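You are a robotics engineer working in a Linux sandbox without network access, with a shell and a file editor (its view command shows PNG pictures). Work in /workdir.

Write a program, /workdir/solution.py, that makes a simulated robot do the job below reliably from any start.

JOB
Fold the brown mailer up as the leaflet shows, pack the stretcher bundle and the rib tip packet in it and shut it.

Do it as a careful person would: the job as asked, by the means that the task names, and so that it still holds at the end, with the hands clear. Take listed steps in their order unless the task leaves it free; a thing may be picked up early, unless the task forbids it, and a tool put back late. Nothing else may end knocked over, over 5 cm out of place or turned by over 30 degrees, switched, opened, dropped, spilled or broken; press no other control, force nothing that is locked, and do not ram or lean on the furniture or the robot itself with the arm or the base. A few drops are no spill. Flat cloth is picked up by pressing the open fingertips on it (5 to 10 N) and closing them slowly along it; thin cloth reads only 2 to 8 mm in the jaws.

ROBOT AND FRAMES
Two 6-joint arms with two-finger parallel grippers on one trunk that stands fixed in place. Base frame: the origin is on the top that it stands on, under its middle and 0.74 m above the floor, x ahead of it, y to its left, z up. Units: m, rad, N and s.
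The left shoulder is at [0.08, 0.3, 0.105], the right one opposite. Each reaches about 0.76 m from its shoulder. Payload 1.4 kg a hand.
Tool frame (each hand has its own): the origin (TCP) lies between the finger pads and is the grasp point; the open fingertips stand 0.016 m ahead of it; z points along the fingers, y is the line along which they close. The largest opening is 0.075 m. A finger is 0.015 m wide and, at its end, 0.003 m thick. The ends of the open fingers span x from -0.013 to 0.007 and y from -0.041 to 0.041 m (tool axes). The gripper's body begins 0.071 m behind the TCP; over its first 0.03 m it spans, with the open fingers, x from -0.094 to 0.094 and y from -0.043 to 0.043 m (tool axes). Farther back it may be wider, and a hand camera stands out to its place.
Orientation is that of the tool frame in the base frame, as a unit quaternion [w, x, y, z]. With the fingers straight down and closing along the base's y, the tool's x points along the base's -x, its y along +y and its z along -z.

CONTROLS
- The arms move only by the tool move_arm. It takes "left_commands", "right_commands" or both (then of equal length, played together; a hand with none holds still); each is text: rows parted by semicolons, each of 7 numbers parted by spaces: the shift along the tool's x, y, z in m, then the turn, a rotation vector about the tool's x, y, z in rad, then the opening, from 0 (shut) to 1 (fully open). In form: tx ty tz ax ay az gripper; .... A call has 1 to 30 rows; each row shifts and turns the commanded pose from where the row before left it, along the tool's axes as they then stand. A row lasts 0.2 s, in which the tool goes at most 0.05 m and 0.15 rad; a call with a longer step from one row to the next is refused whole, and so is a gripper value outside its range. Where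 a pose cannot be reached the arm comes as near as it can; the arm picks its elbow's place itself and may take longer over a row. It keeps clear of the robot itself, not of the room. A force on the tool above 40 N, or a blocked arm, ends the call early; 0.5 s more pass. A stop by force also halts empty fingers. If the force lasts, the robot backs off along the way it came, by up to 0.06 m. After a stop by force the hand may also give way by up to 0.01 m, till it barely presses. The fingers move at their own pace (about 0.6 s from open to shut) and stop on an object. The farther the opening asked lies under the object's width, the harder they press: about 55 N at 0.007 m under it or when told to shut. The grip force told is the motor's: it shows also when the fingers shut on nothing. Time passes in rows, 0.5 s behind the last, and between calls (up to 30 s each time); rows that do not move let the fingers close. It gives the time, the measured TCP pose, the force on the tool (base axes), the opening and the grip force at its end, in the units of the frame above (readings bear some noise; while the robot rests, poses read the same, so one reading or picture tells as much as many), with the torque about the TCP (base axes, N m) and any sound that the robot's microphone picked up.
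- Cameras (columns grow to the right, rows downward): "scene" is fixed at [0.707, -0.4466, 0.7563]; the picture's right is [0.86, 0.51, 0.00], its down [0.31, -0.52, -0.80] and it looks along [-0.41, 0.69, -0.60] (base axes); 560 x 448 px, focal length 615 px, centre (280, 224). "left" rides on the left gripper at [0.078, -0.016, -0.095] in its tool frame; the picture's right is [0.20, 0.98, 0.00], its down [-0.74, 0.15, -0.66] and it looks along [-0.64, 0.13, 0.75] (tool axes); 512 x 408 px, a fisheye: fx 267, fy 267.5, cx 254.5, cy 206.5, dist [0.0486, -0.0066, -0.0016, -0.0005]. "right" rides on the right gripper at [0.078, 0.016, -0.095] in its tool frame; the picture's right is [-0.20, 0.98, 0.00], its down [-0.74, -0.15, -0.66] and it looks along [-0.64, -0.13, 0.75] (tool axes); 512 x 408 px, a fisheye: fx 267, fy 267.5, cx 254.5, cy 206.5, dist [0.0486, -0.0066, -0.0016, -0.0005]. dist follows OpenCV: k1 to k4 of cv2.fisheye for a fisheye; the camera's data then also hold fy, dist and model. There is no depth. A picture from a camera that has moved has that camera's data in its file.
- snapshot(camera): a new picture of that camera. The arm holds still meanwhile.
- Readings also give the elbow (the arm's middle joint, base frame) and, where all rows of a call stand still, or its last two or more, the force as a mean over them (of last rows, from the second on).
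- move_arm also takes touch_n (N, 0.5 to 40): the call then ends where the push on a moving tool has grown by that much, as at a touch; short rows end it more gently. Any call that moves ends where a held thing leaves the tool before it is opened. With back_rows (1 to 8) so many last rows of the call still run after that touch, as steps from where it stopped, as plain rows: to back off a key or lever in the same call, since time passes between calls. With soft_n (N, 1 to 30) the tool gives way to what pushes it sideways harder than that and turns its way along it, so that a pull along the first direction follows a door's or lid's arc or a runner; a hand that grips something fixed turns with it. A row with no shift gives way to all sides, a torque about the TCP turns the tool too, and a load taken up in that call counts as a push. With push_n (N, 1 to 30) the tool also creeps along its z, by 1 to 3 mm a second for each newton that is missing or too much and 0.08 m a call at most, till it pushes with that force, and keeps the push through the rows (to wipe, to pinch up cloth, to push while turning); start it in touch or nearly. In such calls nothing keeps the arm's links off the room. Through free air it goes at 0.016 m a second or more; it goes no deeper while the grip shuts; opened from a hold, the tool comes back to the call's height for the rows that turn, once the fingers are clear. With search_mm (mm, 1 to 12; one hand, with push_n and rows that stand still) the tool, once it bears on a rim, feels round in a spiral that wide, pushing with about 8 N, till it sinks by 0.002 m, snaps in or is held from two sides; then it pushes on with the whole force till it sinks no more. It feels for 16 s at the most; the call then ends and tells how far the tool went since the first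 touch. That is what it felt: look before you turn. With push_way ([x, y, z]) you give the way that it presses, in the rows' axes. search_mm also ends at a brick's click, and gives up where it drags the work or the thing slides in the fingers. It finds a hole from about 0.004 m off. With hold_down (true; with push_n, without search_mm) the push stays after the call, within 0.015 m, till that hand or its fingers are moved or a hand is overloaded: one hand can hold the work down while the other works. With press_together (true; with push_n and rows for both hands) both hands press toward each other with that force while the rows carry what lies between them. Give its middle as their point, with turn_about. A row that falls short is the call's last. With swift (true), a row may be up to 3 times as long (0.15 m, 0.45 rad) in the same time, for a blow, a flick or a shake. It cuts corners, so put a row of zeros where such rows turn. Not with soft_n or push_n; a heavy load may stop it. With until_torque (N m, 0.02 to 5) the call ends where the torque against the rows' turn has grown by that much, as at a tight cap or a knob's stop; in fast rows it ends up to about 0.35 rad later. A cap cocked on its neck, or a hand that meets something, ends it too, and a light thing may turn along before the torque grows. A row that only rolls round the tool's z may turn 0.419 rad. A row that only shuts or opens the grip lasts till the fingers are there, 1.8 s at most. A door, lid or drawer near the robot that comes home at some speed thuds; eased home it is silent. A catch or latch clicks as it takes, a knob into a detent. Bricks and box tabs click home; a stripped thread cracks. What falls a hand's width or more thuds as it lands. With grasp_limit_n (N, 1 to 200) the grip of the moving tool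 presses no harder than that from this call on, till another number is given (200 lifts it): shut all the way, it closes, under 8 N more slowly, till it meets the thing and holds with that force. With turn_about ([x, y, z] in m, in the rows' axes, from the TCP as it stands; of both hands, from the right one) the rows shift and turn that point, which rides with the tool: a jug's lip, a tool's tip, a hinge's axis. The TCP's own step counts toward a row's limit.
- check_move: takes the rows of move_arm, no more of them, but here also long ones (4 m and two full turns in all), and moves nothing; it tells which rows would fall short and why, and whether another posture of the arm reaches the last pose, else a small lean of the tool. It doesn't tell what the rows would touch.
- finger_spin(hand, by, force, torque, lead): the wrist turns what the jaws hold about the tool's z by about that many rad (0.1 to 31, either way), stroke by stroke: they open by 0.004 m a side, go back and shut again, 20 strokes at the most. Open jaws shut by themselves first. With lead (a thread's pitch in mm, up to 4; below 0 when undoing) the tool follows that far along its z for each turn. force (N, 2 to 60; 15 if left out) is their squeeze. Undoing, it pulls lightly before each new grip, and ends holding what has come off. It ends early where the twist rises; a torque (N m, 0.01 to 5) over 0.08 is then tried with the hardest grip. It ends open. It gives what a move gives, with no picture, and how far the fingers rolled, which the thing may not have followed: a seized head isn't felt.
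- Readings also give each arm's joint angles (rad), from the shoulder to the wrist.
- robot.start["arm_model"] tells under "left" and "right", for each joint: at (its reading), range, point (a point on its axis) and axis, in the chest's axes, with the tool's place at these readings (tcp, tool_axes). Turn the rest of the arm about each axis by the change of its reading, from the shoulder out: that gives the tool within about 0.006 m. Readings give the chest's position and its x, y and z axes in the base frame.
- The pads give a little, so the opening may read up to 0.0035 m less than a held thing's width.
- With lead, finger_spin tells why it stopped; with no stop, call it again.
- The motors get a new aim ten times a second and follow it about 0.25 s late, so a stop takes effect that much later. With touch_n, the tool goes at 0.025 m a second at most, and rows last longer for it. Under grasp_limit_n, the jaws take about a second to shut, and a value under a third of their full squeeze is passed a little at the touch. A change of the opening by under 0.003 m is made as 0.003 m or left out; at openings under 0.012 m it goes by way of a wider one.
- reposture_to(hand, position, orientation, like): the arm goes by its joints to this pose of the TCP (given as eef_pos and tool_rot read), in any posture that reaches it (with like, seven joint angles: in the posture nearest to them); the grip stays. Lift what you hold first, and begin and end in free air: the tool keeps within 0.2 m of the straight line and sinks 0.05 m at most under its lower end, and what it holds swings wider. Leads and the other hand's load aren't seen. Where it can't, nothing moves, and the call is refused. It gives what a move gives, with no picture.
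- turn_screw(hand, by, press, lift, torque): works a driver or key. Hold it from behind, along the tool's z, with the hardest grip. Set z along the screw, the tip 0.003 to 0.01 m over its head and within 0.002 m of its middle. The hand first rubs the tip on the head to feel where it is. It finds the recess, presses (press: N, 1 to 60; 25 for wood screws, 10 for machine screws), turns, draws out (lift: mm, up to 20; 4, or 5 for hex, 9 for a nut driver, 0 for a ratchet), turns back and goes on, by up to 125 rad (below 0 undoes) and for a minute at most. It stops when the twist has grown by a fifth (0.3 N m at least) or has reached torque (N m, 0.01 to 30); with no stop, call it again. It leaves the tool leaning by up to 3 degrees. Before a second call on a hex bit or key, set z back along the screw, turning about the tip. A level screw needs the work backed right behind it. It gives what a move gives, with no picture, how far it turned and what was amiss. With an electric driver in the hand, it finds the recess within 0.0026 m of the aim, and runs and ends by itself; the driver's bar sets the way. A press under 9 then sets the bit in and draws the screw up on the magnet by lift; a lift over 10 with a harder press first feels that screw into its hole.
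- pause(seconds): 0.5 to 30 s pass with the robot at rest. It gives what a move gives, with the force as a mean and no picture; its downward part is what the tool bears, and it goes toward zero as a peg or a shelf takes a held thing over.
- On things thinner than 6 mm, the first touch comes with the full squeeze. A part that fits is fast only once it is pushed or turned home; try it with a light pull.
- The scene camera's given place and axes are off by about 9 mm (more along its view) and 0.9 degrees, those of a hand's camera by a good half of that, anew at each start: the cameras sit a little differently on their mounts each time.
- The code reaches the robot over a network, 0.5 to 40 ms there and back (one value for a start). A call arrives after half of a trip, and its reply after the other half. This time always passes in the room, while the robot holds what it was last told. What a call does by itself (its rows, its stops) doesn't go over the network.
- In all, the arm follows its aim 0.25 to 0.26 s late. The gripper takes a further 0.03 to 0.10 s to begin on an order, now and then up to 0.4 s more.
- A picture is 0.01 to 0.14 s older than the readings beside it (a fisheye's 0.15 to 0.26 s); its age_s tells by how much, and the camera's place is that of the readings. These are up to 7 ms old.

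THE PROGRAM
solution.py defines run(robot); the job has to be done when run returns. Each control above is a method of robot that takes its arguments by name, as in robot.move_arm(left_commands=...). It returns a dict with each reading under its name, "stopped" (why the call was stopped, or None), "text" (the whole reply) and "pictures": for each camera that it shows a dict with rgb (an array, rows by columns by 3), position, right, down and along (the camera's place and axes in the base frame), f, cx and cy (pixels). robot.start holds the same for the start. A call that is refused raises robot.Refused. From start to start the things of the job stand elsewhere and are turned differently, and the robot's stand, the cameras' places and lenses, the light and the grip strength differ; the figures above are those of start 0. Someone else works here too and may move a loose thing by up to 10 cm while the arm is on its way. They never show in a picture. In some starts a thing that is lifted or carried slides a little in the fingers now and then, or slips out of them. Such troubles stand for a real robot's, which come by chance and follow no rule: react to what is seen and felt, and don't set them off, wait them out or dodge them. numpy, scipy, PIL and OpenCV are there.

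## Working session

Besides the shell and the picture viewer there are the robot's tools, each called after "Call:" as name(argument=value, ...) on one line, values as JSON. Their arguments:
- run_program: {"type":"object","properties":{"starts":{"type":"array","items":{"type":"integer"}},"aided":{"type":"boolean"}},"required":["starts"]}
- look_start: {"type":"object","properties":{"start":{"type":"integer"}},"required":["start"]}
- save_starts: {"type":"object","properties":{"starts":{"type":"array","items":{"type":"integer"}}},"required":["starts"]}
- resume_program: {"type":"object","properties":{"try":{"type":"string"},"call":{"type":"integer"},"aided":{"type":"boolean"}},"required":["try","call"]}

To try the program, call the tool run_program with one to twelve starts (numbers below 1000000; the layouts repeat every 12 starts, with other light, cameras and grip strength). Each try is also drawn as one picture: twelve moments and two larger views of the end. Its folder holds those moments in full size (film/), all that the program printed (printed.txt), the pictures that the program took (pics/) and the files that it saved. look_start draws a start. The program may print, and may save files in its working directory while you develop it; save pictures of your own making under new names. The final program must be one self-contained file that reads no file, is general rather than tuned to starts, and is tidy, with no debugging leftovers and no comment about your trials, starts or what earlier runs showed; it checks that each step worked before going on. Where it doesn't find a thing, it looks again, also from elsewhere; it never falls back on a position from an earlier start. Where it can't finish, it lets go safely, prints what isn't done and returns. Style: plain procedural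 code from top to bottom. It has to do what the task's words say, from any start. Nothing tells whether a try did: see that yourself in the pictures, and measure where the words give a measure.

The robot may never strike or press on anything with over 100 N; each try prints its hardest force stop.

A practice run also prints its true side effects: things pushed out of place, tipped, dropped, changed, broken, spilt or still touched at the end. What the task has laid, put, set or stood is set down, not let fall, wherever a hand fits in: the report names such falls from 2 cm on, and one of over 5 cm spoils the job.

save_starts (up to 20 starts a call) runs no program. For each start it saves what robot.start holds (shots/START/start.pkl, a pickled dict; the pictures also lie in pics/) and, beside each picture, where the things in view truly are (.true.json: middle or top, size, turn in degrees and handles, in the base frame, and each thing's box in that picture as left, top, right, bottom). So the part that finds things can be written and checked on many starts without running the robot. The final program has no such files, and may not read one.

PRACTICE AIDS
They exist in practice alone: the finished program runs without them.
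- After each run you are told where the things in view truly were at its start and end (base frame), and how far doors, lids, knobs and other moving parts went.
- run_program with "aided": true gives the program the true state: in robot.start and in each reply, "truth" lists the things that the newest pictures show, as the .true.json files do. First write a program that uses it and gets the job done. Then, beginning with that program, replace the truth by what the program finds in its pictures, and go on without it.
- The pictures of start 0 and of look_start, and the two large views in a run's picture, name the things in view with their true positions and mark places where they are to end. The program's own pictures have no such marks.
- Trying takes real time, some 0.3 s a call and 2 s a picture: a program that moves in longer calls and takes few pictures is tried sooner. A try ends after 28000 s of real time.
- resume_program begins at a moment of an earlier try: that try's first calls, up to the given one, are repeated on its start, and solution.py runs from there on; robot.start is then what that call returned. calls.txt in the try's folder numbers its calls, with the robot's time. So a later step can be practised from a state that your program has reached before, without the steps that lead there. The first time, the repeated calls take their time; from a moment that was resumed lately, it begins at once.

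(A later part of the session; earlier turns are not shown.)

Call:
run_program(starts=[264,265,266,267,268,269,270,271,272,273,274,275], aided=false)

```text
start 264: the program ran to its end; ended at 867 s after 381 calls; force stops 0; side effects: none; picture: runs/111_start264/film.png
truly, at the start (base frame, m): brown mailer middle [0.257, 0.204, 0.002], turned 52.0 degrees; stretcher bundle middle [0.125, 0.55, 0.018], turned -177.0 degrees; brown mailer inside top [0.254, 0.206, 0.003], turned 52.0 degrees; rib tip packet middle [0.268, 0.552, 0.019], turned 94.0 degrees; brown mailer right front ear middle [0.398, 0.248, 0.002], turned to -0.0 degrees (shut 90.0, open 0.0); brown mailer right wall top middle [0.36, 0.336, 0.002], turned to 0.0 degrees (shut 90.0, open 0.0); brown mailer right outer wall middle [0.338, 0.308, 0.002], turned to -0.0 degrees (shut 90.0, open 0.0); brown mailer right inner wall middle [0.381, 0.363, 0.002], turned to 0.0 degrees (shut 90.0, open 0.0); brown mailer right back ear middle [0.265, 0.351, 0.002], turned to 0.0 degrees (shut 90.0, open 0.0); brown mailer front wall middle [0.324, 0.151, 0.002], turned to 0.0 degrees (shut 90.0, open 0.0); brown mailer back wall middle [0.189, 0.256, 0.002], turned to -0.0 degrees (shut 90.0, open 0.0); brown mailer right lid wing middle [0.193, 0.397, 0.002], turned to 0.0 degrees (shut 90.0, open 0.0); brown mailer lid middle [0.123, 0.308, 0.002], turned to -0.0 degrees (shut 90.0, open 0.0); brown mailer left front ear middle [0.249, 0.056, 0.002], turned to -0.0 degrees (shut 90.0, open 0.0); brown mailer left outer wall middle [0.175, 0.099, 0.002], turned to -0.0 degrees (shut 90.0, open 0.0); brown mailer left back ear middle [0.116, 0.16, 0.002], turned to 0.0 degrees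 (shut 90.0, open 0.0)
truly, at the end (base frame, m): brown mailer middle [0.283, 0.018, 0.002], turned 89.0 degrees; stretcher bundle middle [0.302, 0.022, 0.012], turned -92.0 degrees; rib tip packet middle [0.258, 0.041, 0.013], turned -91.0 degrees; goods board middle [0.17, 0.551, 0.005], turned 91.0 degrees; brown mailer right wall top middle [0.285, 0.116, 0.065], turned to 81.3 degrees (shut 90.0, open 0.0); brown mailer right outer wall middle [0.285, 0.119, 0.033], turned to 89.6 degrees (shut 90.0, open 0.0); brown mailer right inner wall middle [0.285, 0.112, 0.035], turned to 98.0 degrees (shut 90.0, open 0.0); brown mailer right lid wing middle [0.284, 0.108, 0.039], turned to 89.1 degrees (shut 90.0, open 0.0)
truly, parts that move: brown mailer right front ear turns from 90 (shut) to 0 (open) degrees: -0 at the start, -27.4 to 172 on the way, 89.5 at the end; brown mailer right wall top turns from 90 (shut) to 0 (open) degrees: 0 at the start, 0 to 99.5 on the way, 81.3 at the end; brown mailer right outer wall turns from 90 (shut) to 0 (open) degrees: -0 at the start, -0.8 to 90.4 on the way, 89.6 at the end; brown mailer right inner wall turns from 90 (shut) to 0 (open) degrees: 0 at the start, 0 to 111.2 on the way, 98 at the end; brown mailer right back ear turns from 90 (shut) to 0 (open) degrees: 0 at the start, -4.3 to 172 on the way, 89.5 at the end; brown mailer front wall turns from 90 (shut) to 0 (open) degrees: 0 at the start, -3.1 to 147.8 on the way, 89.2 at the end; brown mailer back wall turns from 90 (shut) to 0 (open) degrees: -0 at the start, -0.3 to 143.9 on the way, 91.2 at the end; brown mailer right lid wing turns from 90 (shut) to 0 (open) degrees: 0 at the start, 0 to 172 on the way, 89.1 at the end
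The mailer is folded, packed and shut.

start 265: the program ran to its end; ended at 959 s after 406 calls; force stops 0; side effects: none; picture: runs/111_start265/film.png
truly, at the start (base frame, m): brown mailer middle [0.209, -0.174, 0.002], turned 92.0 degrees; stretcher bundle middle [0.059, 0.146, 0.018], turned -179.0 degrees; brown mailer inside top [0.205, -0.174, 0.003], turned 92.0 degrees; rib tip packet middle [0.202, 0.144, 0.019], turned 92.0 degrees; brown mailer left front ear middle [0.298, -0.292, 0.002], turned to -0.0 degrees (shut 90.0, open 0.0); brown mailer front wall middle [0.294, -0.171, 0.002], turned to -0.0 degrees (shut 90.0, open 0.0); brown mailer left outer wall middle [0.214, -0.306, 0.002], turned to -0.0 degrees (shut 90.0, open 0.0); brown mailer left wall top middle [0.215, -0.341, 0.002], turned to 0.0 degrees (shut 90.0, open 0.0); brown mailer left inner wall middle [0.216, -0.375, 0.002], turned to 0.0 degrees (shut 90.0, open 0.0); brown mailer left back ear middle [0.129, -0.298, 0.002], turned to 0.0 degrees (shut 90.0, open 0.0); brown mailer right front ear middle [0.289, -0.05, 0.002], turned to -0.0 degrees (shut 90.0, open 0.0); brown mailer back wall middle [0.124, -0.177, 0.002], turned to -0.0 degrees (shut 90.0, open 0.0); brown mailer right outer wall middle [0.205, -0.041, 0.002], turned to -0.0 degrees (shut 90.0, open 0.0); goods board middle [0.104, 0.146, 0.005], turned 89.0 degrees; brown mailer right inner wall middle [0.202, 0.028, 0.002], turned to 0.0 degrees (shut 90.0, open 0.0); brown mailer right wall top middle [0.203, -0.006, 0.002], turned to 0.0 degrees (shut 90.0, open 0.0)
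truly, at the end (base frame, m): brown mailer middle [0.256, -0.027, 0.002], turned 89.0 degrees; stretcher bundle middle [0.279, -0.031, 0.012], turned 92.0 degrees; rib tip packet middle [0.235, -0.051, 0.013], turned 93.0 degrees; red rosette middle [0.065, 0.625, 0.021], turned 90.0 degrees; square blue handle middle [0.065, 0.685, 0.037], turned 90.0 degrees; peg board middle [0.0, 0.655, 0.02], turned 90.0 degrees; short shaft middle [-0.065, 0.625, 0.097], turned 90.0 degrees; goods board middle [0.104, 0.149, 0.005], turned 91.0 degrees; red cloth middle [-0.243, -0.595, 0.021], its own corners [[-0.193, -0.701, 0.015], [-0.247, -0.632, 0.001], [-0.176, -0.446, 0.001], [-0.281, -0.647, 0.001]], 27% lying open; brown mailer right wall top middle [0.258, 0.071, 0.065], turned to 81.3 degrees (shut 90.0, open 0.0)
truly, parts that move: brown mailer left front ear turns from 90 (shut) to 0 (open) degrees: -0 at the start, -27.8 to 172 on the way, 89.5 at the end; brown mailer front wall turns from 90 (shut) to 0 (open) degrees: -0 at the start, -3.1 to 148.2 on the way, 89.2 at the end; brown mailer left outer wall turns from 90 (shut) to 0 (open) degrees: -0 at the start, -0.8 to 90.4 on the way, 89.6 at the end; brown mailer left wall top turns from 90 (shut) to 0 (open) degrees: 0 at the start, 0 to 99.5 on the way, 81.5 at the end; brown mailer left inner wall turns from 90 (shut) to 0 (open) degrees: 0 at the start, 0 to 112.6 on the way, 97.7 at the end; brown mailer left back ear turns from 90 (shut) to 0 (open) degrees: 0 at the start, -9.5 to 172 on the way, 89.5 at the end; brown mailer right front ear turns from 90 (shut) to 0 (open) degrees: -0 at the start, -27.8 to 172 on the way, 89.5 at the end; brown mailer back wall turns from 90 (shut) to 0 (open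) degrees: -0 at the start, -0.3 to 141.6 on the way, 91.2 at the end
The mailer is folded, packed and shut.

start 266: the program ran to its end; ended at 860 s after 380 calls; force stops 0; side effects: none; picture: runs/111_start266/film.png
truly, at the start (base frame, m): brown mailer middle [0.21, 0.158, 0.002], turned 59.0 degrees; stretcher bundle middle [0.123, 0.602, 0.018], turned 104.0 degrees; brown mailer inside top [0.206, 0.161, 0.003], turned 59.0 degrees; rib tip packet middle [0.154, 0.462, 0.019], turned 15.0 degrees; brown mailer right inner wall middle [0.314, 0.331, 0.002], turned to 0.0 degrees (shut 90.0, open 0.0); brown mailer right front ear middle [0.344, 0.219, 0.002], turned to -0.0 degrees (shut 90.0, open 0.0); brown mailer right wall top middle [0.296, 0.302, 0.002], turned to 0.0 degrees (shut 90.0, open 0.0); brown mailer right outer wall middle [0.278, 0.272, 0.002], turned to -0.0 degrees (shut 90.0, open 0.0); brown mailer right back ear middle [0.2, 0.306, 0.002], turned to 0.0 degrees (shut 90.0, open 0.0); brown mailer front wall middle [0.283, 0.114, 0.002], turned to 0.0 degrees (shut 90.0, open 0.0); brown mailer back wall middle [0.136, 0.203, 0.002], turned to -0.0 degrees (shut 90.0, open 0.0); brown mailer right lid wing middle [0.123, 0.343, 0.002], turned to 0.0 degrees (shut 90.0, open 0.0); brown mailer left front ear middle [0.219, 0.011, 0.002], turned to -0.0 degrees (shut 90.0, open 0.0); brown mailer lid middle [0.065, 0.246, 0.002], turned to -0.0 degrees (shut 90.0, open 0.0); brown mailer left outer wall middle [0.141, 0.045, 0.002], turned to -0.0 degrees (shut 90.0, open 0.0); goods board middle [0.133, 0.558, 0.005], turned 12.0 degrees
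truly, at the end (base frame, m): brown mailer middle [0.27, 0.021, 0.002], turned 81.0 degrees; stretcher bundle middle [0.29, 0.021, 0.012], turned -97.0 degrees; rib tip packet middle [0.247, 0.042, 0.013], turned -99.0 degrees; goods board middle [0.133, 0.558, 0.005], turned 12.0 degrees; brown mailer right wall top middle [0.285, 0.118, 0.065], turned to 81.8 degrees (shut 90.0, open 0.0); brown mailer right outer wall middle [0.286, 0.121, 0.033], turned to 89.6 degrees (shut 90.0, open 0.0); brown mailer right inner wall middle [0.284, 0.114, 0.035], turned to 97.5 degrees (shut 90.0, open 0.0); brown mailer right lid wing middle [0.283, 0.11, 0.039], turned to 89.1 degrees (shut 90.0, open 0.0)
truly, parts that move: brown mailer right inner wall turns from 90 (shut) to 0 (open) degrees: 0 at the start, 0 to 107.9 on the way, 97.5 at the end; brown mailer right front ear turns from 90 (shut) to 0 (open) degrees: -0 at the start, -27.8 to 172 on the way, 89.5 at the end; brown mailer right wall top turns from 90 (shut) to 0 (open) degrees: 0 at the start, 0 to 99.5 on the way, 81.8 at the end; brown mailer right outer wall turns from 90 (shut) to 0 (open) degrees: -0 at the start, -0.5 to 90.4 on the way, 89.6 at the end; brown mailer right back ear turns from 90 (shut) to 0 (open) degrees: 0 at the start, -2.6 to 172 on the way, 89.5 at the end; brown mailer front wall turns from 90 (shut) to 0 (open) degrees: 0 at the start, -2.8 to 148 on the way, 89.3 at the end; brown mailer back wall turns from 90 (shut) to 0 (open) degrees: -0 at the start, -0.2 to 143.6 on the way, 91.1 at the end; brown mailer right lid wing turns from 90 (shut) to 0 (open) degrees: 0 at the start, 0 to 172 on the way, 89.1 at the end
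The mailer is folded, packed and shut.

start 267: the program ran to its end; ended at 925 s after 414 calls; force stops 0; side effects: none; picture: runs/111_start267/film.png
truly, at the start (base frame, m): brown mailer middle [0.202, 0.228, 0.002], turned 82.0 degrees; stretcher bundle middle [0.144, 0.534, 0.018], turned -124.0 degrees; brown mailer inside top [0.198, 0.228, 0.003], turned 82.0 degrees; rib tip packet middle [0.228, 0.649, 0.019], turned 147.0 degrees; brown mailer right front ear middle [0.302, 0.337, 0.002], turned to -0.0 degrees (shut 90.0, open 0.0); brown mailer front wall middle [0.286, 0.216, 0.002], turned to 0.0 degrees (shut 90.0, open 0.0); brown mailer right outer wall middle [0.22, 0.359, 0.002], turned to -0.0 degrees (shut 90.0, open 0.0); brown mailer right wall top middle [0.225, 0.394, 0.002], turned to 0.0 degrees (shut 90.0, open 0.0); brown mailer right inner wall middle [0.229, 0.428, 0.002], turned to 0.0 degrees (shut 90.0, open 0.0); brown mailer left front ear middle [0.269, 0.096, 0.002], turned to -0.0 degrees (shut 90.0, open 0.0); brown mailer right back ear middle [0.135, 0.36, 0.002], turned to 0.0 degrees (shut 90.0, open 0.0); brown mailer back wall middle [0.117, 0.24, 0.002], turned to -0.0 degrees (shut 90.0, open 0.0); brown mailer left outer wall middle [0.184, 0.097, 0.002], turned to -0.0 degrees (shut 90.0, open 0.0); brown mailer left wall top middle [0.179, 0.062, 0.002], turned to 0.0 degrees (shut 90.0, open 0.0); brown mailer left back ear middle [0.102, 0.119, 0.002], turned to 0.0 degrees (shut 90.0, open 0.0); brown mailer left inner wall middle [0.174, 0.028, 0.002], turned to 0.0 degrees (shut 90.0, open 0.0)
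truly, at the end (base frame, m): brown mailer middle [0.286, 0.002, 0.002], turned 109.0 degrees; stretcher bundle middle [0.308, 0.005, 0.012], turned 107.0 degrees; rib tip packet middle [0.254, 0.005, 0.013], turned -71.0 degrees; goods board middle [0.17, 0.57, 0.005], turned 144.0 degrees; brown mailer right wall top middle [0.254, 0.094, 0.065], turned to 82.8 degrees (shut 90.0, open 0.0); brown mailer left lid wing middle [0.282, -0.091, 0.118], turned to 98.1 degrees (shut 90.0, open 0.0); brown mailer right outer wall middle [0.253, 0.097, 0.033], turned to 89.6 degrees (shut 90.0, open 0.0); brown mailer left back ear middle [0.288, -0.101, 0.032], turned to 89.5 degrees (shut 90.0, open 0.0); brown mailer right inner wall middle [0.255, 0.091, 0.034], turned to 96.5 degrees (shut 90.0, open 0.0); brown mailer left wall top middle [0.317, -0.091, 0.065], turned to 81.9 degrees (shut 90.0, open 0.0); brown mailer right lid wing middle [0.226, 0.076, 0.118], turned to 88.9 degrees (shut 90.0, open 0.0); brown mailer left outer wall middle [0.318, -0.094, 0.033], turned to 89.6 degrees (shut 90.0, open 0.0); brown mailer left inner wall middle [0.316, -0.087, 0.035], turned to 97.3 degrees (shut 90.0, open 0.0)
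truly, parts that move: brown mailer right front ear turns from 90 (shut) to 0 (open) degrees: -0 at the start, -27.8 to 172 on the way, 89.5 at the end; brown mailer front wall turns from 90 (shut) to 0 (open) degrees: 0 at the start, -3 to 148.1 on the way, 90.7 at the end; brown mailer right outer wall turns from 90 (shut) to 0 (open) degrees: -0 at the start, -0.7 to 90.4 on the way, 89.6 at the end; brown mailer right wall top turns from 90 (shut) to 0 (open) degrees: 0 at the start, 0 to 99.4 on the way, 82.8 at the end; brown mailer right inner wall turns from 90 (shut) to 0 (open) degrees: 0 at the start, 0 to 106.8 on the way, 96.5 at the end; brown mailer left front ear turns from 90 (shut) to 0 (open) degrees: -0 at the start, -27.8 to 172 on the way, 89.5 at the end; brown mailer right back ear turns from 90 (shut) to 0 (open) degrees: 0 at the start, -2.7 to 172 on the way, 89.5 at the end; brown mailer back wall turns from 90 (shut) to 0 (open) degrees: -0 at the start, -0.3 to 143.6 on the way, 89.5 at the end
Trouble with the right wing: the fold of the right wing has not held.
Trouble with the right wing: the fold of the right wing has not held.
Trouble with the right wing: the fold of the right wing has not held.
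Trouble with the right wing: the fold of the right wing has not held.
Stopped, since the fold of the right wing has not held. Not done: the right wing, the lid.

start 268: the program ran to its end; ended at 861 s after 370 calls; force stops 0; side effects: none; picture: runs/111_start268/film.png
truly, at the start (base frame, m): brown mailer middle [0.231, 0.214, 0.002], turned 75.0 degrees; stretcher bundle middle [0.092, 0.596, 0.018], turned 126.0 degrees; brown mailer inside top [0.227, 0.215, 0.003], turned 75.0 degrees; rib tip packet middle [0.172, 0.478, 0.019], turned 37.0 degrees; brown mailer right front ear middle [0.344, 0.31, 0.002], turned to -0.0 degrees (shut 90.0, open 0.0); brown mailer front wall middle [0.314, 0.192, 0.002], turned to 0.0 degrees (shut 90.0, open 0.0); brown mailer right outer wall middle [0.265, 0.342, 0.002], turned to -0.0 degrees (shut 90.0, open 0.0); brown mailer right wall top middle [0.274, 0.376, 0.002], turned to 0.0 degrees (shut 90.0, open 0.0); brown mailer right inner wall middle [0.283, 0.409, 0.002], turned to 0.0 degrees (shut 90.0, open 0.0); brown mailer right back ear middle [0.181, 0.353, 0.002], turned to 0.0 degrees (shut 90.0, open 0.0); brown mailer left front ear middle [0.281, 0.075, 0.002], turned to -0.0 degrees (shut 90.0, open 0.0); brown mailer back wall middle [0.148, 0.236, 0.002], turned to -0.0 degrees (shut 90.0, open 0.0); brown mailer left outer wall middle [0.197, 0.086, 0.002], turned to -0.0 degrees (shut 90.0, open 0.0); brown mailer right lid wing middle [0.096, 0.366, 0.002], turned to 0.0 degrees (shut 90.0, open 0.0); brown mailer left wall top middle [0.188, 0.052, 0.002], turned to 0.0 degrees (shut 90.0, open 0.0); brown mailer left back ear middle [0.119, 0.118, 0.002], turned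 to 0.0 degrees (shut 90.0, open 0.0)
truly, at the end (base frame, m): brown mailer middle [0.287, 0.022, 0.002], turned 89.0 degrees; stretcher bundle middle [0.305, 0.022, 0.012], turned -91.0 degrees; rib tip packet middle [0.263, 0.042, 0.013], turned -91.0 degrees; goods board middle [0.117, 0.559, 0.005], turned 34.0 degrees; brown mailer right wall top middle [0.289, 0.119, 0.065], turned to 81.5 degrees (shut 90.0, open 0.0); brown mailer right outer wall middle [0.289, 0.123, 0.033], turned to 89.6 degrees (shut 90.0, open 0.0); brown mailer right inner wall middle [0.288, 0.115, 0.035], turned to 97.8 degrees (shut 90.0, open 0.0); brown mailer right lid wing middle [0.287, 0.111, 0.039], turned to 89.1 degrees (shut 90.0, open 0.0)
truly, parts that move: brown mailer right front ear turns from 90 (shut) to 0 (open) degrees: -0 at the start, -27.8 to 172 on the way, 89.5 at the end; brown mailer front wall turns from 90 (shut) to 0 (open) degrees: 0 at the start, -2 to 148.4 on the way, 89.2 at the end; brown mailer right outer wall turns from 90 (shut) to 0 (open) degrees: -0 at the start, -0.8 to 90.4 on the way, 89.6 at the end; brown mailer right wall top turns from 90 (shut) to 0 (open) degrees: 0 at the start, 0 to 99.4 on the way, 81.5 at the end; brown mailer right inner wall turns from 90 (shut) to 0 (open) degrees: 0 at the start, 0 to 100.2 on the way, 97.8 at the end; brown mailer right back ear turns from 90 (shut) to 0 (open) degrees: 0 at the start, -2.5 to 172 on the way, 89.5 at the end; brown mailer left front ear turns from 90 (shut) to 0 (open) degrees: -0 at the start, -27.8 to 172 on the way, 89.5 at the end; brown mailer back wall turns from 90 (shut) to 0 (open) degrees: -0 at the start, -0.1 to 143.6 on the way, 91.2 at the end
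The mailer is folded, packed and shut.

start 269: the program ran to its end; ended at 961 s after 417 calls; force stops 0; side effects: none; picture: runs/111_start269/film.png
truly, at the start (base frame, m): brown mailer middle [0.166, 0.118, 0.002], turned 87.0 degrees; stretcher bundle middle [0.071, 0.634, 0.018], turned 77.0 degrees; brown mailer inside top [0.162, 0.118, 0.003], turned 87.0 degrees; rib tip packet middle [0.034, 0.496, 0.019], turned -12.0 degrees; brown mailer right front ear middle [0.258, 0.234, 0.002], turned to -0.0 degrees (shut 90.0, open 0.0); brown mailer right inner wall middle [0.178, 0.319, 0.002], turned to 0.0 degrees (shut 90.0, open 0.0); brown mailer right wall top middle [0.176, 0.285, 0.002], turned to 0.0 degrees (shut 90.0, open 0.0); brown mailer right outer wall middle [0.174, 0.25, 0.002], turned to -0.0 degrees (shut 90.0, open 0.0); brown mailer front wall middle [0.251, 0.113, 0.002], turned to 0.0 degrees (shut 90.0, open 0.0); brown mailer right back ear middle [0.09, 0.244, 0.002], turned to 0.0 degrees (shut 90.0, open 0.0); brown mailer left inner wall middle [0.154, -0.084, 0.002], turned to 0.0 degrees (shut 90.0, open 0.0); brown mailer left front ear middle [0.243, -0.008, 0.002], turned to -0.0 degrees (shut 90.0, open 0.0); brown mailer left wall top middle [0.156, -0.049, 0.002], turned to 0.0 degrees (shut 90.0, open 0.0); brown mailer back wall middle [0.081, 0.123, 0.002], turned to -0.0 degrees (shut 90.0, open 0.0); brown mailer left outer wall middle [0.158, -0.015, 0.002], turned to -0.0 degrees (shut 90.0, open 0.0); brown mailer right lid wing middle [0.004, 0.24, 0.002], turned to 0.0 degrees (shut 90.0, open 0.0)
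truly, at the end (base frame, m): brown mailer middle [0.253, 0.026, 0.002], turned 88.0 degrees; stretcher bundle middle [0.274, 0.026, 0.012], turned -92.0 degrees; rib tip packet middle [0.229, 0.045, 0.013], turned 87.0 degrees; goods board middle [0.059, 0.59, 0.005], turned -15.0 degrees; white tray middle [-0.245, 0.665, 0.015], turned 90.0 degrees
truly, parts that move: brown mailer right front ear turns from 90 (shut) to 0 (open) degrees: -0 at the start, -27.8 to 172 on the way, 89.5 at the end; brown mailer right inner wall turns from 90 (shut) to 0 (open) degrees: 0 at the start, 0 to 107.1 on the way, 96 at the end; brown mailer right wall top turns from 90 (shut) to 0 (open) degrees: 0 at the start, 0 to 98.2 on the way, 83.3 at the end; brown mailer right outer wall turns from 90 (shut) to 0 (open) degrees: -0 at the start, -0.3 to 90.4 on the way, 89.6 at the end; brown mailer front wall turns from 90 (shut) to 0 (open) degrees: 0 at the start, -2.4 to 148.3 on the way, 89.2 at the end; brown mailer right back ear turns from 90 (shut) to 0 (open) degrees: 0 at the start, -2.6 to 172 on the way, 89.5 at the end; brown mailer left inner wall turns from 90 (shut) to 0 (open) degrees: 0 at the start, 0 to 110.8 on the way, 96.6 at the end; brown mailer left front ear turns from 90 (shut) to 0 (open) degrees: -0 at the start, -27.8 to 172 on the way, 89.5 at the end
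Trouble with the second good: the stretcher bundle has slid in the fingers.
The mailer is folded, packed and shut.

start 270: the program ran to its end; ended at 873 s after 382 calls; force stops 0; side effects: none; picture: runs/111_start270/film.png
truly, at the start (base frame, m): brown mailer middle [0.213, 0.127, 0.002], turned 96.0 degrees; stretcher bundle middle [0.155, 0.599, 0.018], turned 43.0 degrees; brown mailer inside top [0.209, 0.126, 0.003], turned 96.0 degrees; rib tip packet middle [0.048, 0.504, 0.019], turned -46.0 degrees; brown mailer right front ear middle [0.284, 0.257, 0.002], turned to -0.0 degrees (shut 90.0, open 0.0); brown mailer front wall middle [0.298, 0.136, 0.002], turned to 0.0 degrees (shut 90.0, open 0.0); brown mailer right outer wall middle [0.199, 0.258, 0.002], turned to -0.0 degrees (shut 90.0, open 0.0); brown mailer right wall top middle [0.195, 0.293, 0.002], turned to 0.0 degrees (shut 90.0, open 0.0); brown mailer right inner wall middle [0.191, 0.327, 0.002], turned to 0.0 degrees (shut 90.0, open 0.0); brown mailer left inner wall middle [0.235, -0.074, 0.002], turned to 0.0 degrees (shut 90.0, open 0.0); brown mailer right back ear middle [0.116, 0.238, 0.002], turned to 0.0 degrees (shut 90.0, open 0.0); brown mailer left front ear middle [0.31, 0.015, 0.002], turned to -0.0 degrees (shut 90.0, open 0.0); brown mailer left wall top middle [0.232, -0.04, 0.002], turned to 0.0 degrees (shut 90.0, open 0.0); brown mailer back wall middle [0.128, 0.117, 0.002], turned to -0.0 degrees (shut 90.0, open 0.0); brown mailer left outer wall middle [0.228, -0.005, 0.002], turned to -0.0 degrees (shut 90.0, open 0.0); brown mailer right lid wing middle [0.032, 0.22, 0.002], turned to 0.0 degrees (shut 90.0, open 0.0)
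truly, at the end (base frame, m): brown mailer middle [0.286, 0.028, 0.002], turned 94.0 degrees; stretcher bundle middle [0.306, 0.03, 0.012], turned -85.0 degrees; rib tip packet middle [0.259, 0.052, 0.013], turned 94.0 degrees; goods board middle [0.129, 0.577, 0.005], turned -48.0 degrees; brown mailer right wall top middle [0.279, 0.125, 0.065], turned to 82.2 degrees (shut 90.0, open 0.0); brown mailer right outer wall middle [0.279, 0.129, 0.033], turned to 89.6 degrees (shut 90.0, open 0.0); brown mailer right inner wall middle [0.279, 0.122, 0.034], turned to 97.1 degrees (shut 90.0, open 0.0); brown mailer right lid wing middle [0.278, 0.118, 0.039], turned to 89.1 degrees (shut 90.0, open 0.0)
truly, parts that move: brown mailer right front ear turns from 90 (shut) to 0 (open) degrees: -0 at the start, -27.2 to 172 on the way, 89.5 at the end; brown mailer front wall turns from 90 (shut) to 0 (open) degrees: 0 at the start, -3.3 to 147.7 on the way, 89.2 at the end; brown mailer right outer wall turns from 90 (shut) to 0 (open) degrees: -0 at the start, -1 to 90.4 on the way, 89.6 at the end; brown mailer right wall top turns from 90 (shut) to 0 (open) degrees: 0 at the start, 0 to 99.4 on the way, 82.2 at the end; brown mailer right inner wall turns from 90 (shut) to 0 (open) degrees: 0 at the start, 0 to 110.4 on the way, 97.1 at the end; brown mailer left inner wall turns from 90 (shut) to 0 (open) degrees: 0 at the start, 0 to 111.3 on the way, 96.3 at the end; brown mailer right back ear turns from 90 (shut) to 0 (open) degrees: 0 at the start, -3.4 to 172 on the way, 89.5 at the end; brown mailer left front ear turns from 90 (shut) to 0 (open) degrees: -0 at the start, -27.2 to 172 on the way, 89.5 at the end
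The mailer is folded, packed and shut.

start 271: the program ran to its end; ended at 892 s after 388 calls; force stops 0; side effects: none; picture: runs/111_start271/film.png
truly, at the start (base frame, m): brown mailer middle [0.179, 0.129, 0.002], turned 113.0 degrees; stretcher bundle middle [0.109, 0.504, 0.018], turned -178.0 degrees; brown mailer inside top [0.176, 0.128, 0.003], turned 113.0 degrees; rib tip packet middle [0.252, 0.505, 0.019], turned 93.0 degrees; brown mailer right front ear middle [0.21, 0.274, 0.002], turned to -0.0 degrees (shut 90.0, open 0.0); brown mailer front wall middle [0.258, 0.162, 0.002], turned to 0.0 degrees (shut 90.0, open 0.0); brown mailer left front ear middle [0.304, 0.05, 0.002], turned to -0.0 degrees (shut 90.0, open 0.0); brown mailer right outer wall middle [0.128, 0.251, 0.002], turned to -0.0 degrees (shut 90.0, open 0.0); brown mailer left inner wall middle [0.258, -0.056, 0.002], turned to 0.0 degrees (shut 90.0, open 0.0); brown mailer right wall top middle [0.114, 0.283, 0.002], turned to 0.0 degrees (shut 90.0, open 0.0); brown mailer right inner wall middle [0.101, 0.315, 0.002], turned to 0.0 degrees (shut 90.0, open 0.0); brown mailer left wall top middle [0.244, -0.025, 0.002], turned to 0.0 degrees (shut 90.0, open 0.0); goods board middle [0.154, 0.504, 0.005], turned 90.0 degrees; brown mailer left outer wall middle [0.231, 0.007, 0.002], turned to -0.0 degrees (shut 90.0, open 0.0); brown mailer right back ear middle [0.055, 0.208, 0.002], turned to 0.0 degrees (shut 90.0, open 0.0); brown mailer back wall middle [0.1, 0.096, 0.002], turned to -0.0 degrees (shut 90.0, open 0.0)
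truly, at the end (base frame, m): brown mailer middle [0.294, 0.03, 0.002], turned 90.0 degrees; stretcher bundle middle [0.314, 0.027, 0.012], turned -89.0 degrees; rib tip packet middle [0.269, 0.048, 0.013], turned -90.0 degrees; goods board middle [0.154, 0.504, 0.005], turned 90.0 degrees; brown mailer right wall top middle [0.294, 0.128, 0.065], turned to 81.4 degrees (shut 90.0, open 0.0); brown mailer right outer wall middle [0.294, 0.131, 0.033], turned to 89.6 degrees (shut 90.0, open 0.0); brown mailer right inner wall middle [0.294, 0.124, 0.035], turned to 97.9 degrees (shut 90.0, open 0.0); brown mailer right lid wing middle [0.293, 0.12, 0.039], turned to 89.1 degrees (shut 90.0, open 0.0)
truly, parts that move: brown mailer right front ear turns from 90 (shut) to 0 (open) degrees: -0 at the start, -27.8 to 172 on the way, 89.5 at the end; brown mailer front wall turns from 90 (shut) to 0 (open) degrees: 0 at the start, -2.8 to 147.9 on the way, 89.2 at the end; brown mailer left front ear turns from 90 (shut) to 0 (open) degrees: -0 at the start, -27.8 to 172 on the way, 89.5 at the end; brown mailer right outer wall turns from 90 (shut) to 0 (open) degrees: -0 at the start, -1 to 90.4 on the way, 89.6 at the end; brown mailer left inner wall turns from 90 (shut) to 0 (open) degrees: 0 at the start, 0 to 111.8 on the way, 96.9 at the end; brown mailer right wall top turns from 90 (shut) to 0 (open) degrees: 0 at the start, -0.1 to 99.4 on the way, 81.4 at the end; brown mailer right inner wall turns from 90 (shut) to 0 (open) degrees: 0 at the start, -0.1 to 109.9 on the way, 97.9 at the end; brown mailer left wall top turns from 90 (shut) to 0 (open) degrees: 0 at the start, -0.1 to 99.5 on the way, 82.4 at the end
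The mailer is folded, packed and shut.

start 272: the program ran to its end; ended at 1049 s after 479 calls; force stops 0; side effects: none; picture: runs/111_start272/film.png
truly, at the start (base frame, m): brown mailer middle [0.236, 0.198, 0.002], turned 77.0 degrees; stretcher bundle middle [0.196, 0.577, 0.018], turned 160.0 degrees; brown mailer inside top [0.232, 0.199, 0.003], turned 77.0 degrees; rib tip packet middle [0.329, 0.523, 0.019], turned 71.0 degrees; goods board middle [0.238, 0.56, 0.005], turned 68.0 degrees; white tray middle [-0.145, 0.665, 0.015], turned 90.0 degrees; brown mailer right lid wing middle [0.097, 0.347, 0.002], turned to 0.0 degrees (shut 90.0, open 0.0); brown mailer right inner wall middle [0.283, 0.395, 0.002], turned to 0.0 degrees (shut 90.0, open 0.0); brown mailer right back ear middle [0.182, 0.336, 0.002], turned to 0.0 degrees (shut 90.0, open 0.0); brown mailer right wall top middle [0.275, 0.361, 0.002], turned to 0.0 degrees (shut 90.0, open 0.0); short shaft middle [0.035, 1.025, 0.097], turned 90.0 degrees; brown mailer right outer wall middle [0.267, 0.327, 0.002], turned to -0.0 degrees (shut 90.0, open 0.0); brown mailer left inner wall middle [0.19, 0.002, 0.002], turned to 0.0 degrees (shut 90.0, open 0.0); buffer spring middle [0.1, 1.025, 0.022], turned 90.0 degrees; brown mailer left front ear middle [0.29, 0.061, 0.002], turned to -0.0 degrees (shut 90.0, open 0.0); red rosette middle [0.165, 1.025, 0.021], turned 90.0 degrees
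truly, at the end (base frame, m): brown mailer middle [0.287, 0.018, 0.002], turned 87.0 degrees; stretcher bundle middle [0.303, 0.026, 0.012], turned -94.0 degrees; rib tip packet middle [0.259, 0.041, 0.013], turned -93.0 degrees; goods board middle [0.238, 0.56, 0.005], turned 68.0 degrees; brown mailer right wall top middle [0.292, 0.116, 0.065], turned to 82.3 degrees (shut 90.0, open 0.0); brown mailer right outer wall middle [0.292, 0.119, 0.033], turned to 89.6 degrees (shut 90.0, open 0.0); brown mailer right inner wall middle [0.292, 0.112, 0.034], turned to 97.0 degrees (shut 90.0, open 0.0); brown mailer right lid wing middle [0.29, 0.108, 0.039], turned to 89.1 degrees (shut 90.0, open 0.0)
truly, parts that move: brown mailer right lid wing turns from 90 (shut) to 0 (open) degrees: 0 at the start, 0 to 172 on the way, 89.1 at the end; brown mailer right inner wall turns from 90 (shut) to 0 (open) degrees: 0 at the start, 0 to 109.2 on the way, 97 at the end; brown mailer right back ear turns from 90 (shut) to 0 (open) degrees: 0 at the start, -3.1 to 172 on the way, 89.5 at the end; brown mailer right wall top turns from 90 (shut) to 0 (open) degrees: 0 at the start, 0 to 99.5 on the way, 82.3 at the end; brown mailer right outer wall turns from 90 (shut) to 0 (open) degrees: -0 at the start, -0.6 to 90.4 on the way, 89.6 at the end; brown mailer left inner wall turns from 90 (shut) to 0 (open) degrees: 0 at the start, 0 to 111.1 on the way, 98.1 at the end; brown mailer left front ear turns from 90 (shut) to 0 (open) degrees: -0 at the start, -27.7 to 172 on the way, 89.5 at the end; brown mailer right front ear turns from 90 (shut) to 0 (open) degrees: -0 at the start, -27.7 to 172 on the way, 89.5 at the end
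Trouble with the lid: the lid does not stay shut.
Trouble with the lid: the lid did not come down.
Trouble with the lid: the lid did not come down.
Trouble with the lid: the lid did not come down.
Stopped, since the lid did not come down. Not done: the lid.

start 273: the program ran to its end; ended at 952 s after 425 calls; force stops 0; side effects: none; picture: runs/111_start273/film.png
truly, at the start (base frame, m): brown mailer middle [0.242, 0.159, 0.002], turned 69.0 degrees; stretcher bundle middle [0.211, 0.468, 0.018], turned -124.0 degrees; brown mailer inside top [0.238, 0.16, 0.003], turned 69.0 degrees; rib tip packet middle [0.296, 0.584, 0.019], turned 147.0 degrees; brown mailer right front ear middle [0.364, 0.242, 0.002], turned to -0.0 degrees (shut 90.0, open 0.0); brown mailer right wall top middle [0.302, 0.315, 0.002], turned to 0.0 degrees (shut 90.0, open 0.0); brown mailer right inner wall middle [0.314, 0.347, 0.002], turned to 0.0 degrees (shut 90.0, open 0.0); brown mailer right outer wall middle [0.289, 0.282, 0.002], turned to -0.0 degrees (shut 90.0, open 0.0); brown mailer front wall middle [0.322, 0.128, 0.002], turned to 0.0 degrees (shut 90.0, open 0.0); brown mailer right back ear middle [0.207, 0.302, 0.002], turned to 0.0 degrees (shut 90.0, open 0.0); brown mailer back wall middle [0.162, 0.189, 0.002], turned to -0.0 degrees (shut 90.0, open 0.0); goods board middle [0.238, 0.505, 0.005], turned 144.0 degrees; brown mailer right lid wing middle [0.124, 0.324, 0.002], turned to 0.0 degrees (shut 90.0, open 0.0); brown mailer left front ear middle [0.278, 0.015, 0.002], turned to -0.0 degrees (shut 90.0, open 0.0); brown mailer lid middle [0.084, 0.219, 0.002], turned to -0.0 degrees (shut 90.0, open 0.0); brown mailer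 left outer wall middle [0.195, 0.035, 0.002], turned to -0.0 degrees (shut 90.0, open 0.0)
truly, at the end (base frame, m): brown mailer middle [0.305, 0.028, 0.002], turned 87.0 degrees; stretcher bundle middle [0.323, 0.019, 0.012], turned 91.0 degrees; rib tip packet middle [0.281, 0.052, 0.013], turned -96.0 degrees; goods board middle [0.238, 0.505, 0.005], turned 144.0 degrees; brown mailer right wall top middle [0.309, 0.126, 0.065], turned to 81.8 degrees (shut 90.0, open 0.0); brown mailer right outer wall middle [0.309, 0.129, 0.033], turned to 89.6 degrees (shut 90.0, open 0.0); brown mailer right inner wall middle [0.309, 0.122, 0.035], turned to 97.4 degrees (shut 90.0, open 0.0); brown mailer right lid wing middle [0.308, 0.118, 0.039], turned to 89.1 degrees (shut 90.0, open 0.0); white tray middle [-0.145, 0.565, 0.015], turned 90.0 degrees; red rosette middle [0.165, 0.925, 0.021], turned 90.0 degrees
truly, parts that move: brown mailer right front ear turns from 90 (shut) to 0 (open) degrees: -0 at the start, -27.6 to 172 on the way, 89.5 at the end; brown mailer right wall top turns from 90 (shut) to 0 (open) degrees: 0 at the start, 0 to 99.5 on the way, 81.8 at the end; brown mailer right inner wall turns from 90 (shut) to 0 (open) degrees: 0 at the start, 0 to 102.8 on the way, 97.4 at the end; brown mailer right outer wall turns from 90 (shut) to 0 (open) degrees: -0 at the start, -0.9 to 90.4 on the way, 89.6 at the end; brown mailer front wall turns from 90 (shut) to 0 (open) degrees: 0 at the start, -2.9 to 147.8 on the way, 89.2 at the end; brown mailer right back ear turns from 90 (shut) to 0 (open) degrees: 0 at the start, -5 to 172 on the way, 89.5 at the end; brown mailer back wall turns from 90 (shut) to 0 (open) degrees: -0 at the start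, -0.2 to 143.7 on the way, 91.2 at the end; brown mailer right lid wing turns from 90 (shut) to 0 (open) degrees: 0 at the start, 0 to 172 on the way, 89.1 at the end
Trouble with the lid: the lid did not come down.
The mailer is folded, packed and shut.

start 274: the program ran to its end; ended at 932 s after 392 calls; force stops 0; side effects: none; picture: runs/111_start274/film.png
truly, at the start (base frame, m): brown mailer middle [0.238, -0.134, 0.002], turned 110.0 degrees; stretcher bundle middle [0.125, 0.153, 0.018], turned -172.0 degrees; brown mailer inside top [0.234, -0.135, 0.003], turned 110.0 degrees; rib tip packet middle [0.267, 0.168, 0.019], turned 99.0 degrees; brown mailer left front ear middle [0.359, -0.219, 0.002], turned to -0.0 degrees (shut 90.0, open 0.0); brown mailer left inner wall middle [0.307, -0.323, 0.002], turned to 0.0 degrees (shut 90.0, open 0.0); brown mailer left wall top middle [0.295, -0.291, 0.002], turned to 0.0 degrees (shut 90.0, open 0.0); brown mailer left outer wall middle [0.283, -0.258, 0.002], turned to -0.0 degrees (shut 90.0, open 0.0); brown mailer left back ear middle [0.201, -0.276, 0.002], turned to 0.0 degrees (shut 90.0, open 0.0); brown mailer front wall middle [0.318, -0.104, 0.002], turned to 0.0 degrees (shut 90.0, open 0.0); goods board middle [0.17, 0.158, 0.005], turned 96.0 degrees; brown mailer back wall middle [0.157, -0.163, 0.002], turned to -0.0 degrees (shut 90.0, open 0.0); brown mailer left lid wing middle [0.117, -0.298, 0.002], turned to 0.0 degrees (shut 90.0, open 0.0); brown mailer right front ear middle [0.275, 0.009, 0.002], turned to -0.0 degrees (shut 90.0, open 0.0); brown mailer right inner wall middle [0.169, 0.056, 0.002], turned to 0.0 degrees (shut 90.0, open 0.0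); brown mailer lid middle [0.079, -0.192, 0.002], turned to -0.0 degrees (shut 90.0, open 0.0)
truly, at the end (base frame, m): brown mailer middle [0.269, -0.026, 0.002], turned 88.0 degrees; stretcher bundle middle [0.292, -0.028, 0.012], turned 90.0 degrees; goods board middle [0.17, 0.158, 0.005], turned 96.0 degrees; brown mailer left wall top middle [0.265, -0.124, 0.065], turned to 84.7 degrees (shut 90.0, open 0.0); brown mailer left outer wall middle [0.265, -0.127, 0.033], turned to 89.6 degrees (shut 90.0, open 0.0); brown mailer left inner wall middle [0.265, -0.12, 0.034], turned to 94.6 degrees (shut 90.0, open 0.0)
truly, parts that move: brown mailer left front ear turns from 90 (shut) to 0 (open) degrees: -0 at the start, -26.6 to 172 on the way, 89.5 at the end; brown mailer left inner wall turns from 90 (shut) to 0 (open) degrees: 0 at the start, 0 to 108 on the way, 94.6 at the end; brown mailer left wall top turns from 90 (shut) to 0 (open) degrees: 0 at the start, 0 to 99.5 on the way, 84.7 at the end; brown mailer left outer wall turns from 90 (shut) to 0 (open) degrees: -0 at the start, -0.5 to 90.4 on the way, 89.6 at the end; brown mailer left back ear turns from 90 (shut) to 0 (open) degrees: 0 at the start, -3.4 to 172 on the way, 89.5 at the end; brown mailer front wall turns from 90 (shut) to 0 (open) degrees: 0 at the start, -2.6 to 147.5 on the way, 89.2 at the end; brown mailer back wall turns from 90 (shut) to 0 (open) degrees: -0 at the start, -0.7 to 143.2 on the way, 91.2 at the end; brown mailer left lid wing turns from 90 (shut) to 0 (open) degrees: 0 at the start, 0 to 172 on the way, 89.1 at the end
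The mailer is folded, packed and shut.

start 275: the program ran to its end; ended at 865 s after 371 calls; force stops 0; side effects: none; picture: runs/111_start275/film.png
truly, at the start (base frame, m): brown mailer middle [0.242, 0.194, 0.002], turned 78.0 degrees; stretcher bundle middle [0.154, 0.603, 0.018], turned 115.0 degrees; brown mailer inside top [0.238, 0.195, 0.003], turned 78.0 degrees; rib tip packet middle [0.21, 0.471, 0.019], turned 26.0 degrees; goods board middle [0.172, 0.561, 0.005], turned 23.0 degrees; white tray middle [-0.195, 0.615, 0.015], turned 90.0 degrees; buffer spring middle [0.05, 0.975, 0.022], turned 90.0 degrees; short shaft middle [-0.015, 0.975, 0.097], turned 90.0 degrees; red rosette middle [0.115, 0.975, 0.021], turned 90.0 degrees; brown mailer right lid wing middle [0.1, 0.34, 0.002], turned to 0.0 degrees (shut 90.0, open 0.0); brown mailer right inner wall middle [0.285, 0.391, 0.002], turned to 0.0 degrees (shut 90.0, open 0.0); peg board middle [0.05, 1.005, 0.02], turned 90.0 degrees; brown mailer right back ear middle [0.186, 0.33, 0.002], turned to 0.0 degrees (shut 90.0, open 0.0); brown mailer left inner wall middle [0.199, -0.003, 0.002], turned to 0.0 degrees (shut 90.0, open 0.0); brown mailer right wall top middle [0.278, 0.357, 0.002], turned to 0.0 degrees (shut 90.0, open 0.0); square blue handle middle [0.115, 1.035, 0.037], turned 90.0 degrees
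truly, at the end (base frame, m): brown mailer middle [0.276, 0.028, 0.002], turned 88.0 degrees; stretcher bundle middle [0.296, 0.03, 0.012], turned -92.0 degrees; rib tip packet middle [0.252, 0.05, 0.013], turned -92.0 degrees; goods board middle [0.172, 0.561, 0.005], turned 23.0 degrees; brown mailer right wall top middle [0.28, 0.126, 0.065], turned to 81.7 degrees (shut 90.0, open 0.0); brown mailer right outer wall middle [0.28, 0.129, 0.033], turned to 89.6 degrees (shut 90.0, open 0.0); brown mailer right inner wall middle [0.28, 0.122, 0.035], turned to 97.6 degrees (shut 90.0, open 0.0); brown mailer right lid wing middle [0.279, 0.118, 0.039], turned to 89.1 degrees (shut 90.0, open 0.0)
truly, parts that move: brown mailer right lid wing turns from 90 (shut) to 0 (open) degrees: 0 at the start, 0 to 172 on the way, 89.1 at the end; brown mailer right inner wall turns from 90 (shut) to 0 (open) degrees: 0 at the start, 0 to 102.1 on the way, 97.6 at the end; brown mailer right back ear turns from 90 (shut) to 0 (open) degrees: 0 at the start, -2.9 to 172 on the way, 89.5 at the end; brown mailer left inner wall turns from 90 (shut) to 0 (open) degrees: 0 at the start, 0 to 110.8 on the way, 95.9 at the end; brown mailer right wall top turns from 90 (shut) to 0 (open) degrees: 0 at the start, 0 to 99.4 on the way, 81.7 at the end; brown mailer right outer wall turns from 90 (shut) to 0 (open) degrees: -0 at the start, -0.6 to 90.4 on the way, 89.6 at the end; brown mailer right front ear turns from 90 (shut) to 0 (open) degrees: -0 at the start, -27.8 to 172 on the way, 89.5 at the end; brown mailer back wall turns from 90 (shut) to 0 (open) degrees: -0 at the start, -0.1 to 143.7 on the way, 91.2 at the end
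The mailer is folded, packed and shut.
```

```bash
cd /workdir; ls runs/111_start267 runs/111_start267/pics | tail -60; tail -40 runs/111_start267/calls.txt; cat dev/c33.py
```

```text
324_left.json
324_left.png
325_left.json
325_left.png
331_left.json
331_left.png
333_scene.json
333_scene.png
335_left.json
335_left.png
340_right.json
340_right.png
353_scene.json
353_scene.png
355_right.json
355_right.png
359_scene.json
359_scene.png
361_left.json
361_left.png
367_scene.json
367_scene.png
372_left.json
372_left.png
376_scene.json
376_scene.png
378_right.json
378_right.png
384_scene.json
384_scene.png
390_scene.json
390_scene.png
392_left.json
392_left.png
396_scene.json
396_scene.png
398_right.json
398_right.png
404_scene.json
404_scene.png
410_scene.json
410_scene.png
412_left.json
412_left.png
416_scene.json
416_scene.png
418_right.json
418_right.png
424_scene.json
424_scene.png
430_scene.json
430_scene.png
432_left.json
432_left.png
436_scene.json
436_scene.png
438_right.json
438_right.png
444_scene.json
444_scene.png
375 844.8 s snapshot
376 852.3 s move_arm
377 852.3 s snapshot
378 855.1 s move_arm
379 856.1 s move_arm
380 857.6 s move_arm
381 857.6 s snapshot
382 861.2 s move_arm
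383 861.2 s snapshot
384 863.6 s move_arm
385 866.9 s move_arm
386 868.5 s move_arm
387 871.0 s move_arm
388 874.2 s move_arm
389 874.2 s snapshot
390 876.4 s reposture_to
391 877.9 s move_arm
392 879.2 s move_arm
393 884.1 s move_arm
394 884.8 s reposture_to
395 884.9 s snapshot
396 892.2 s move_arm
397 892.2 s snapshot
398 895.1 s move_arm
399 896.0 s move_arm
400 897.6 s move_arm
401 897.6 s snapshot
402 901.2 s move_arm
403 901.2 s snapshot
404 903.5 s move_arm
405 906.9 s move_arm
406 908.4 s move_arm
407 911.0 s move_arm
408 914.1 s move_arm
409 914.2 s snapshot
410 916.4 s reposture_to
411 917.9 s move_arm
412 919.3 s move_arm
413 924.3 s move_arm
414 925.0 s reposture_to
# last scene picture of each try, cropped round the mailer
import sys,json
from N import *
ims=[]
for run in sorted(glob.glob('/workdir/runs/%s_*'%sys.argv[1])):
    f=sorted(glob.glob(run+'/pics/*_scene.png'))[-1]; cam=json.load(open(f[:-4]+'.json')); im=cv2.imread(f)[...,::-1]
    v=SimpleNamespace(camera=cam,p=np.array(cam['position']),R=np.column_stack([cam['right'],cam['down'],cam['along']]))
    u,w=project(v,V(0.278,0.0 if cam['position'][1]>0 else 0.025,0.035)).astype(int)
    c=cv2.resize(cv2.getRectSubPix(np.ascontiguousarray(im),(220,170),(float(u),float(w))),None,fx=1.9,fy=1.9,interpolation=cv2.INTER_CUBIC)
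    cv2.putText(c,run.split('start')[-1],(5,22),0,0.8,(255,255,0),2); ims.append(c)
sheet(ims,4)
```

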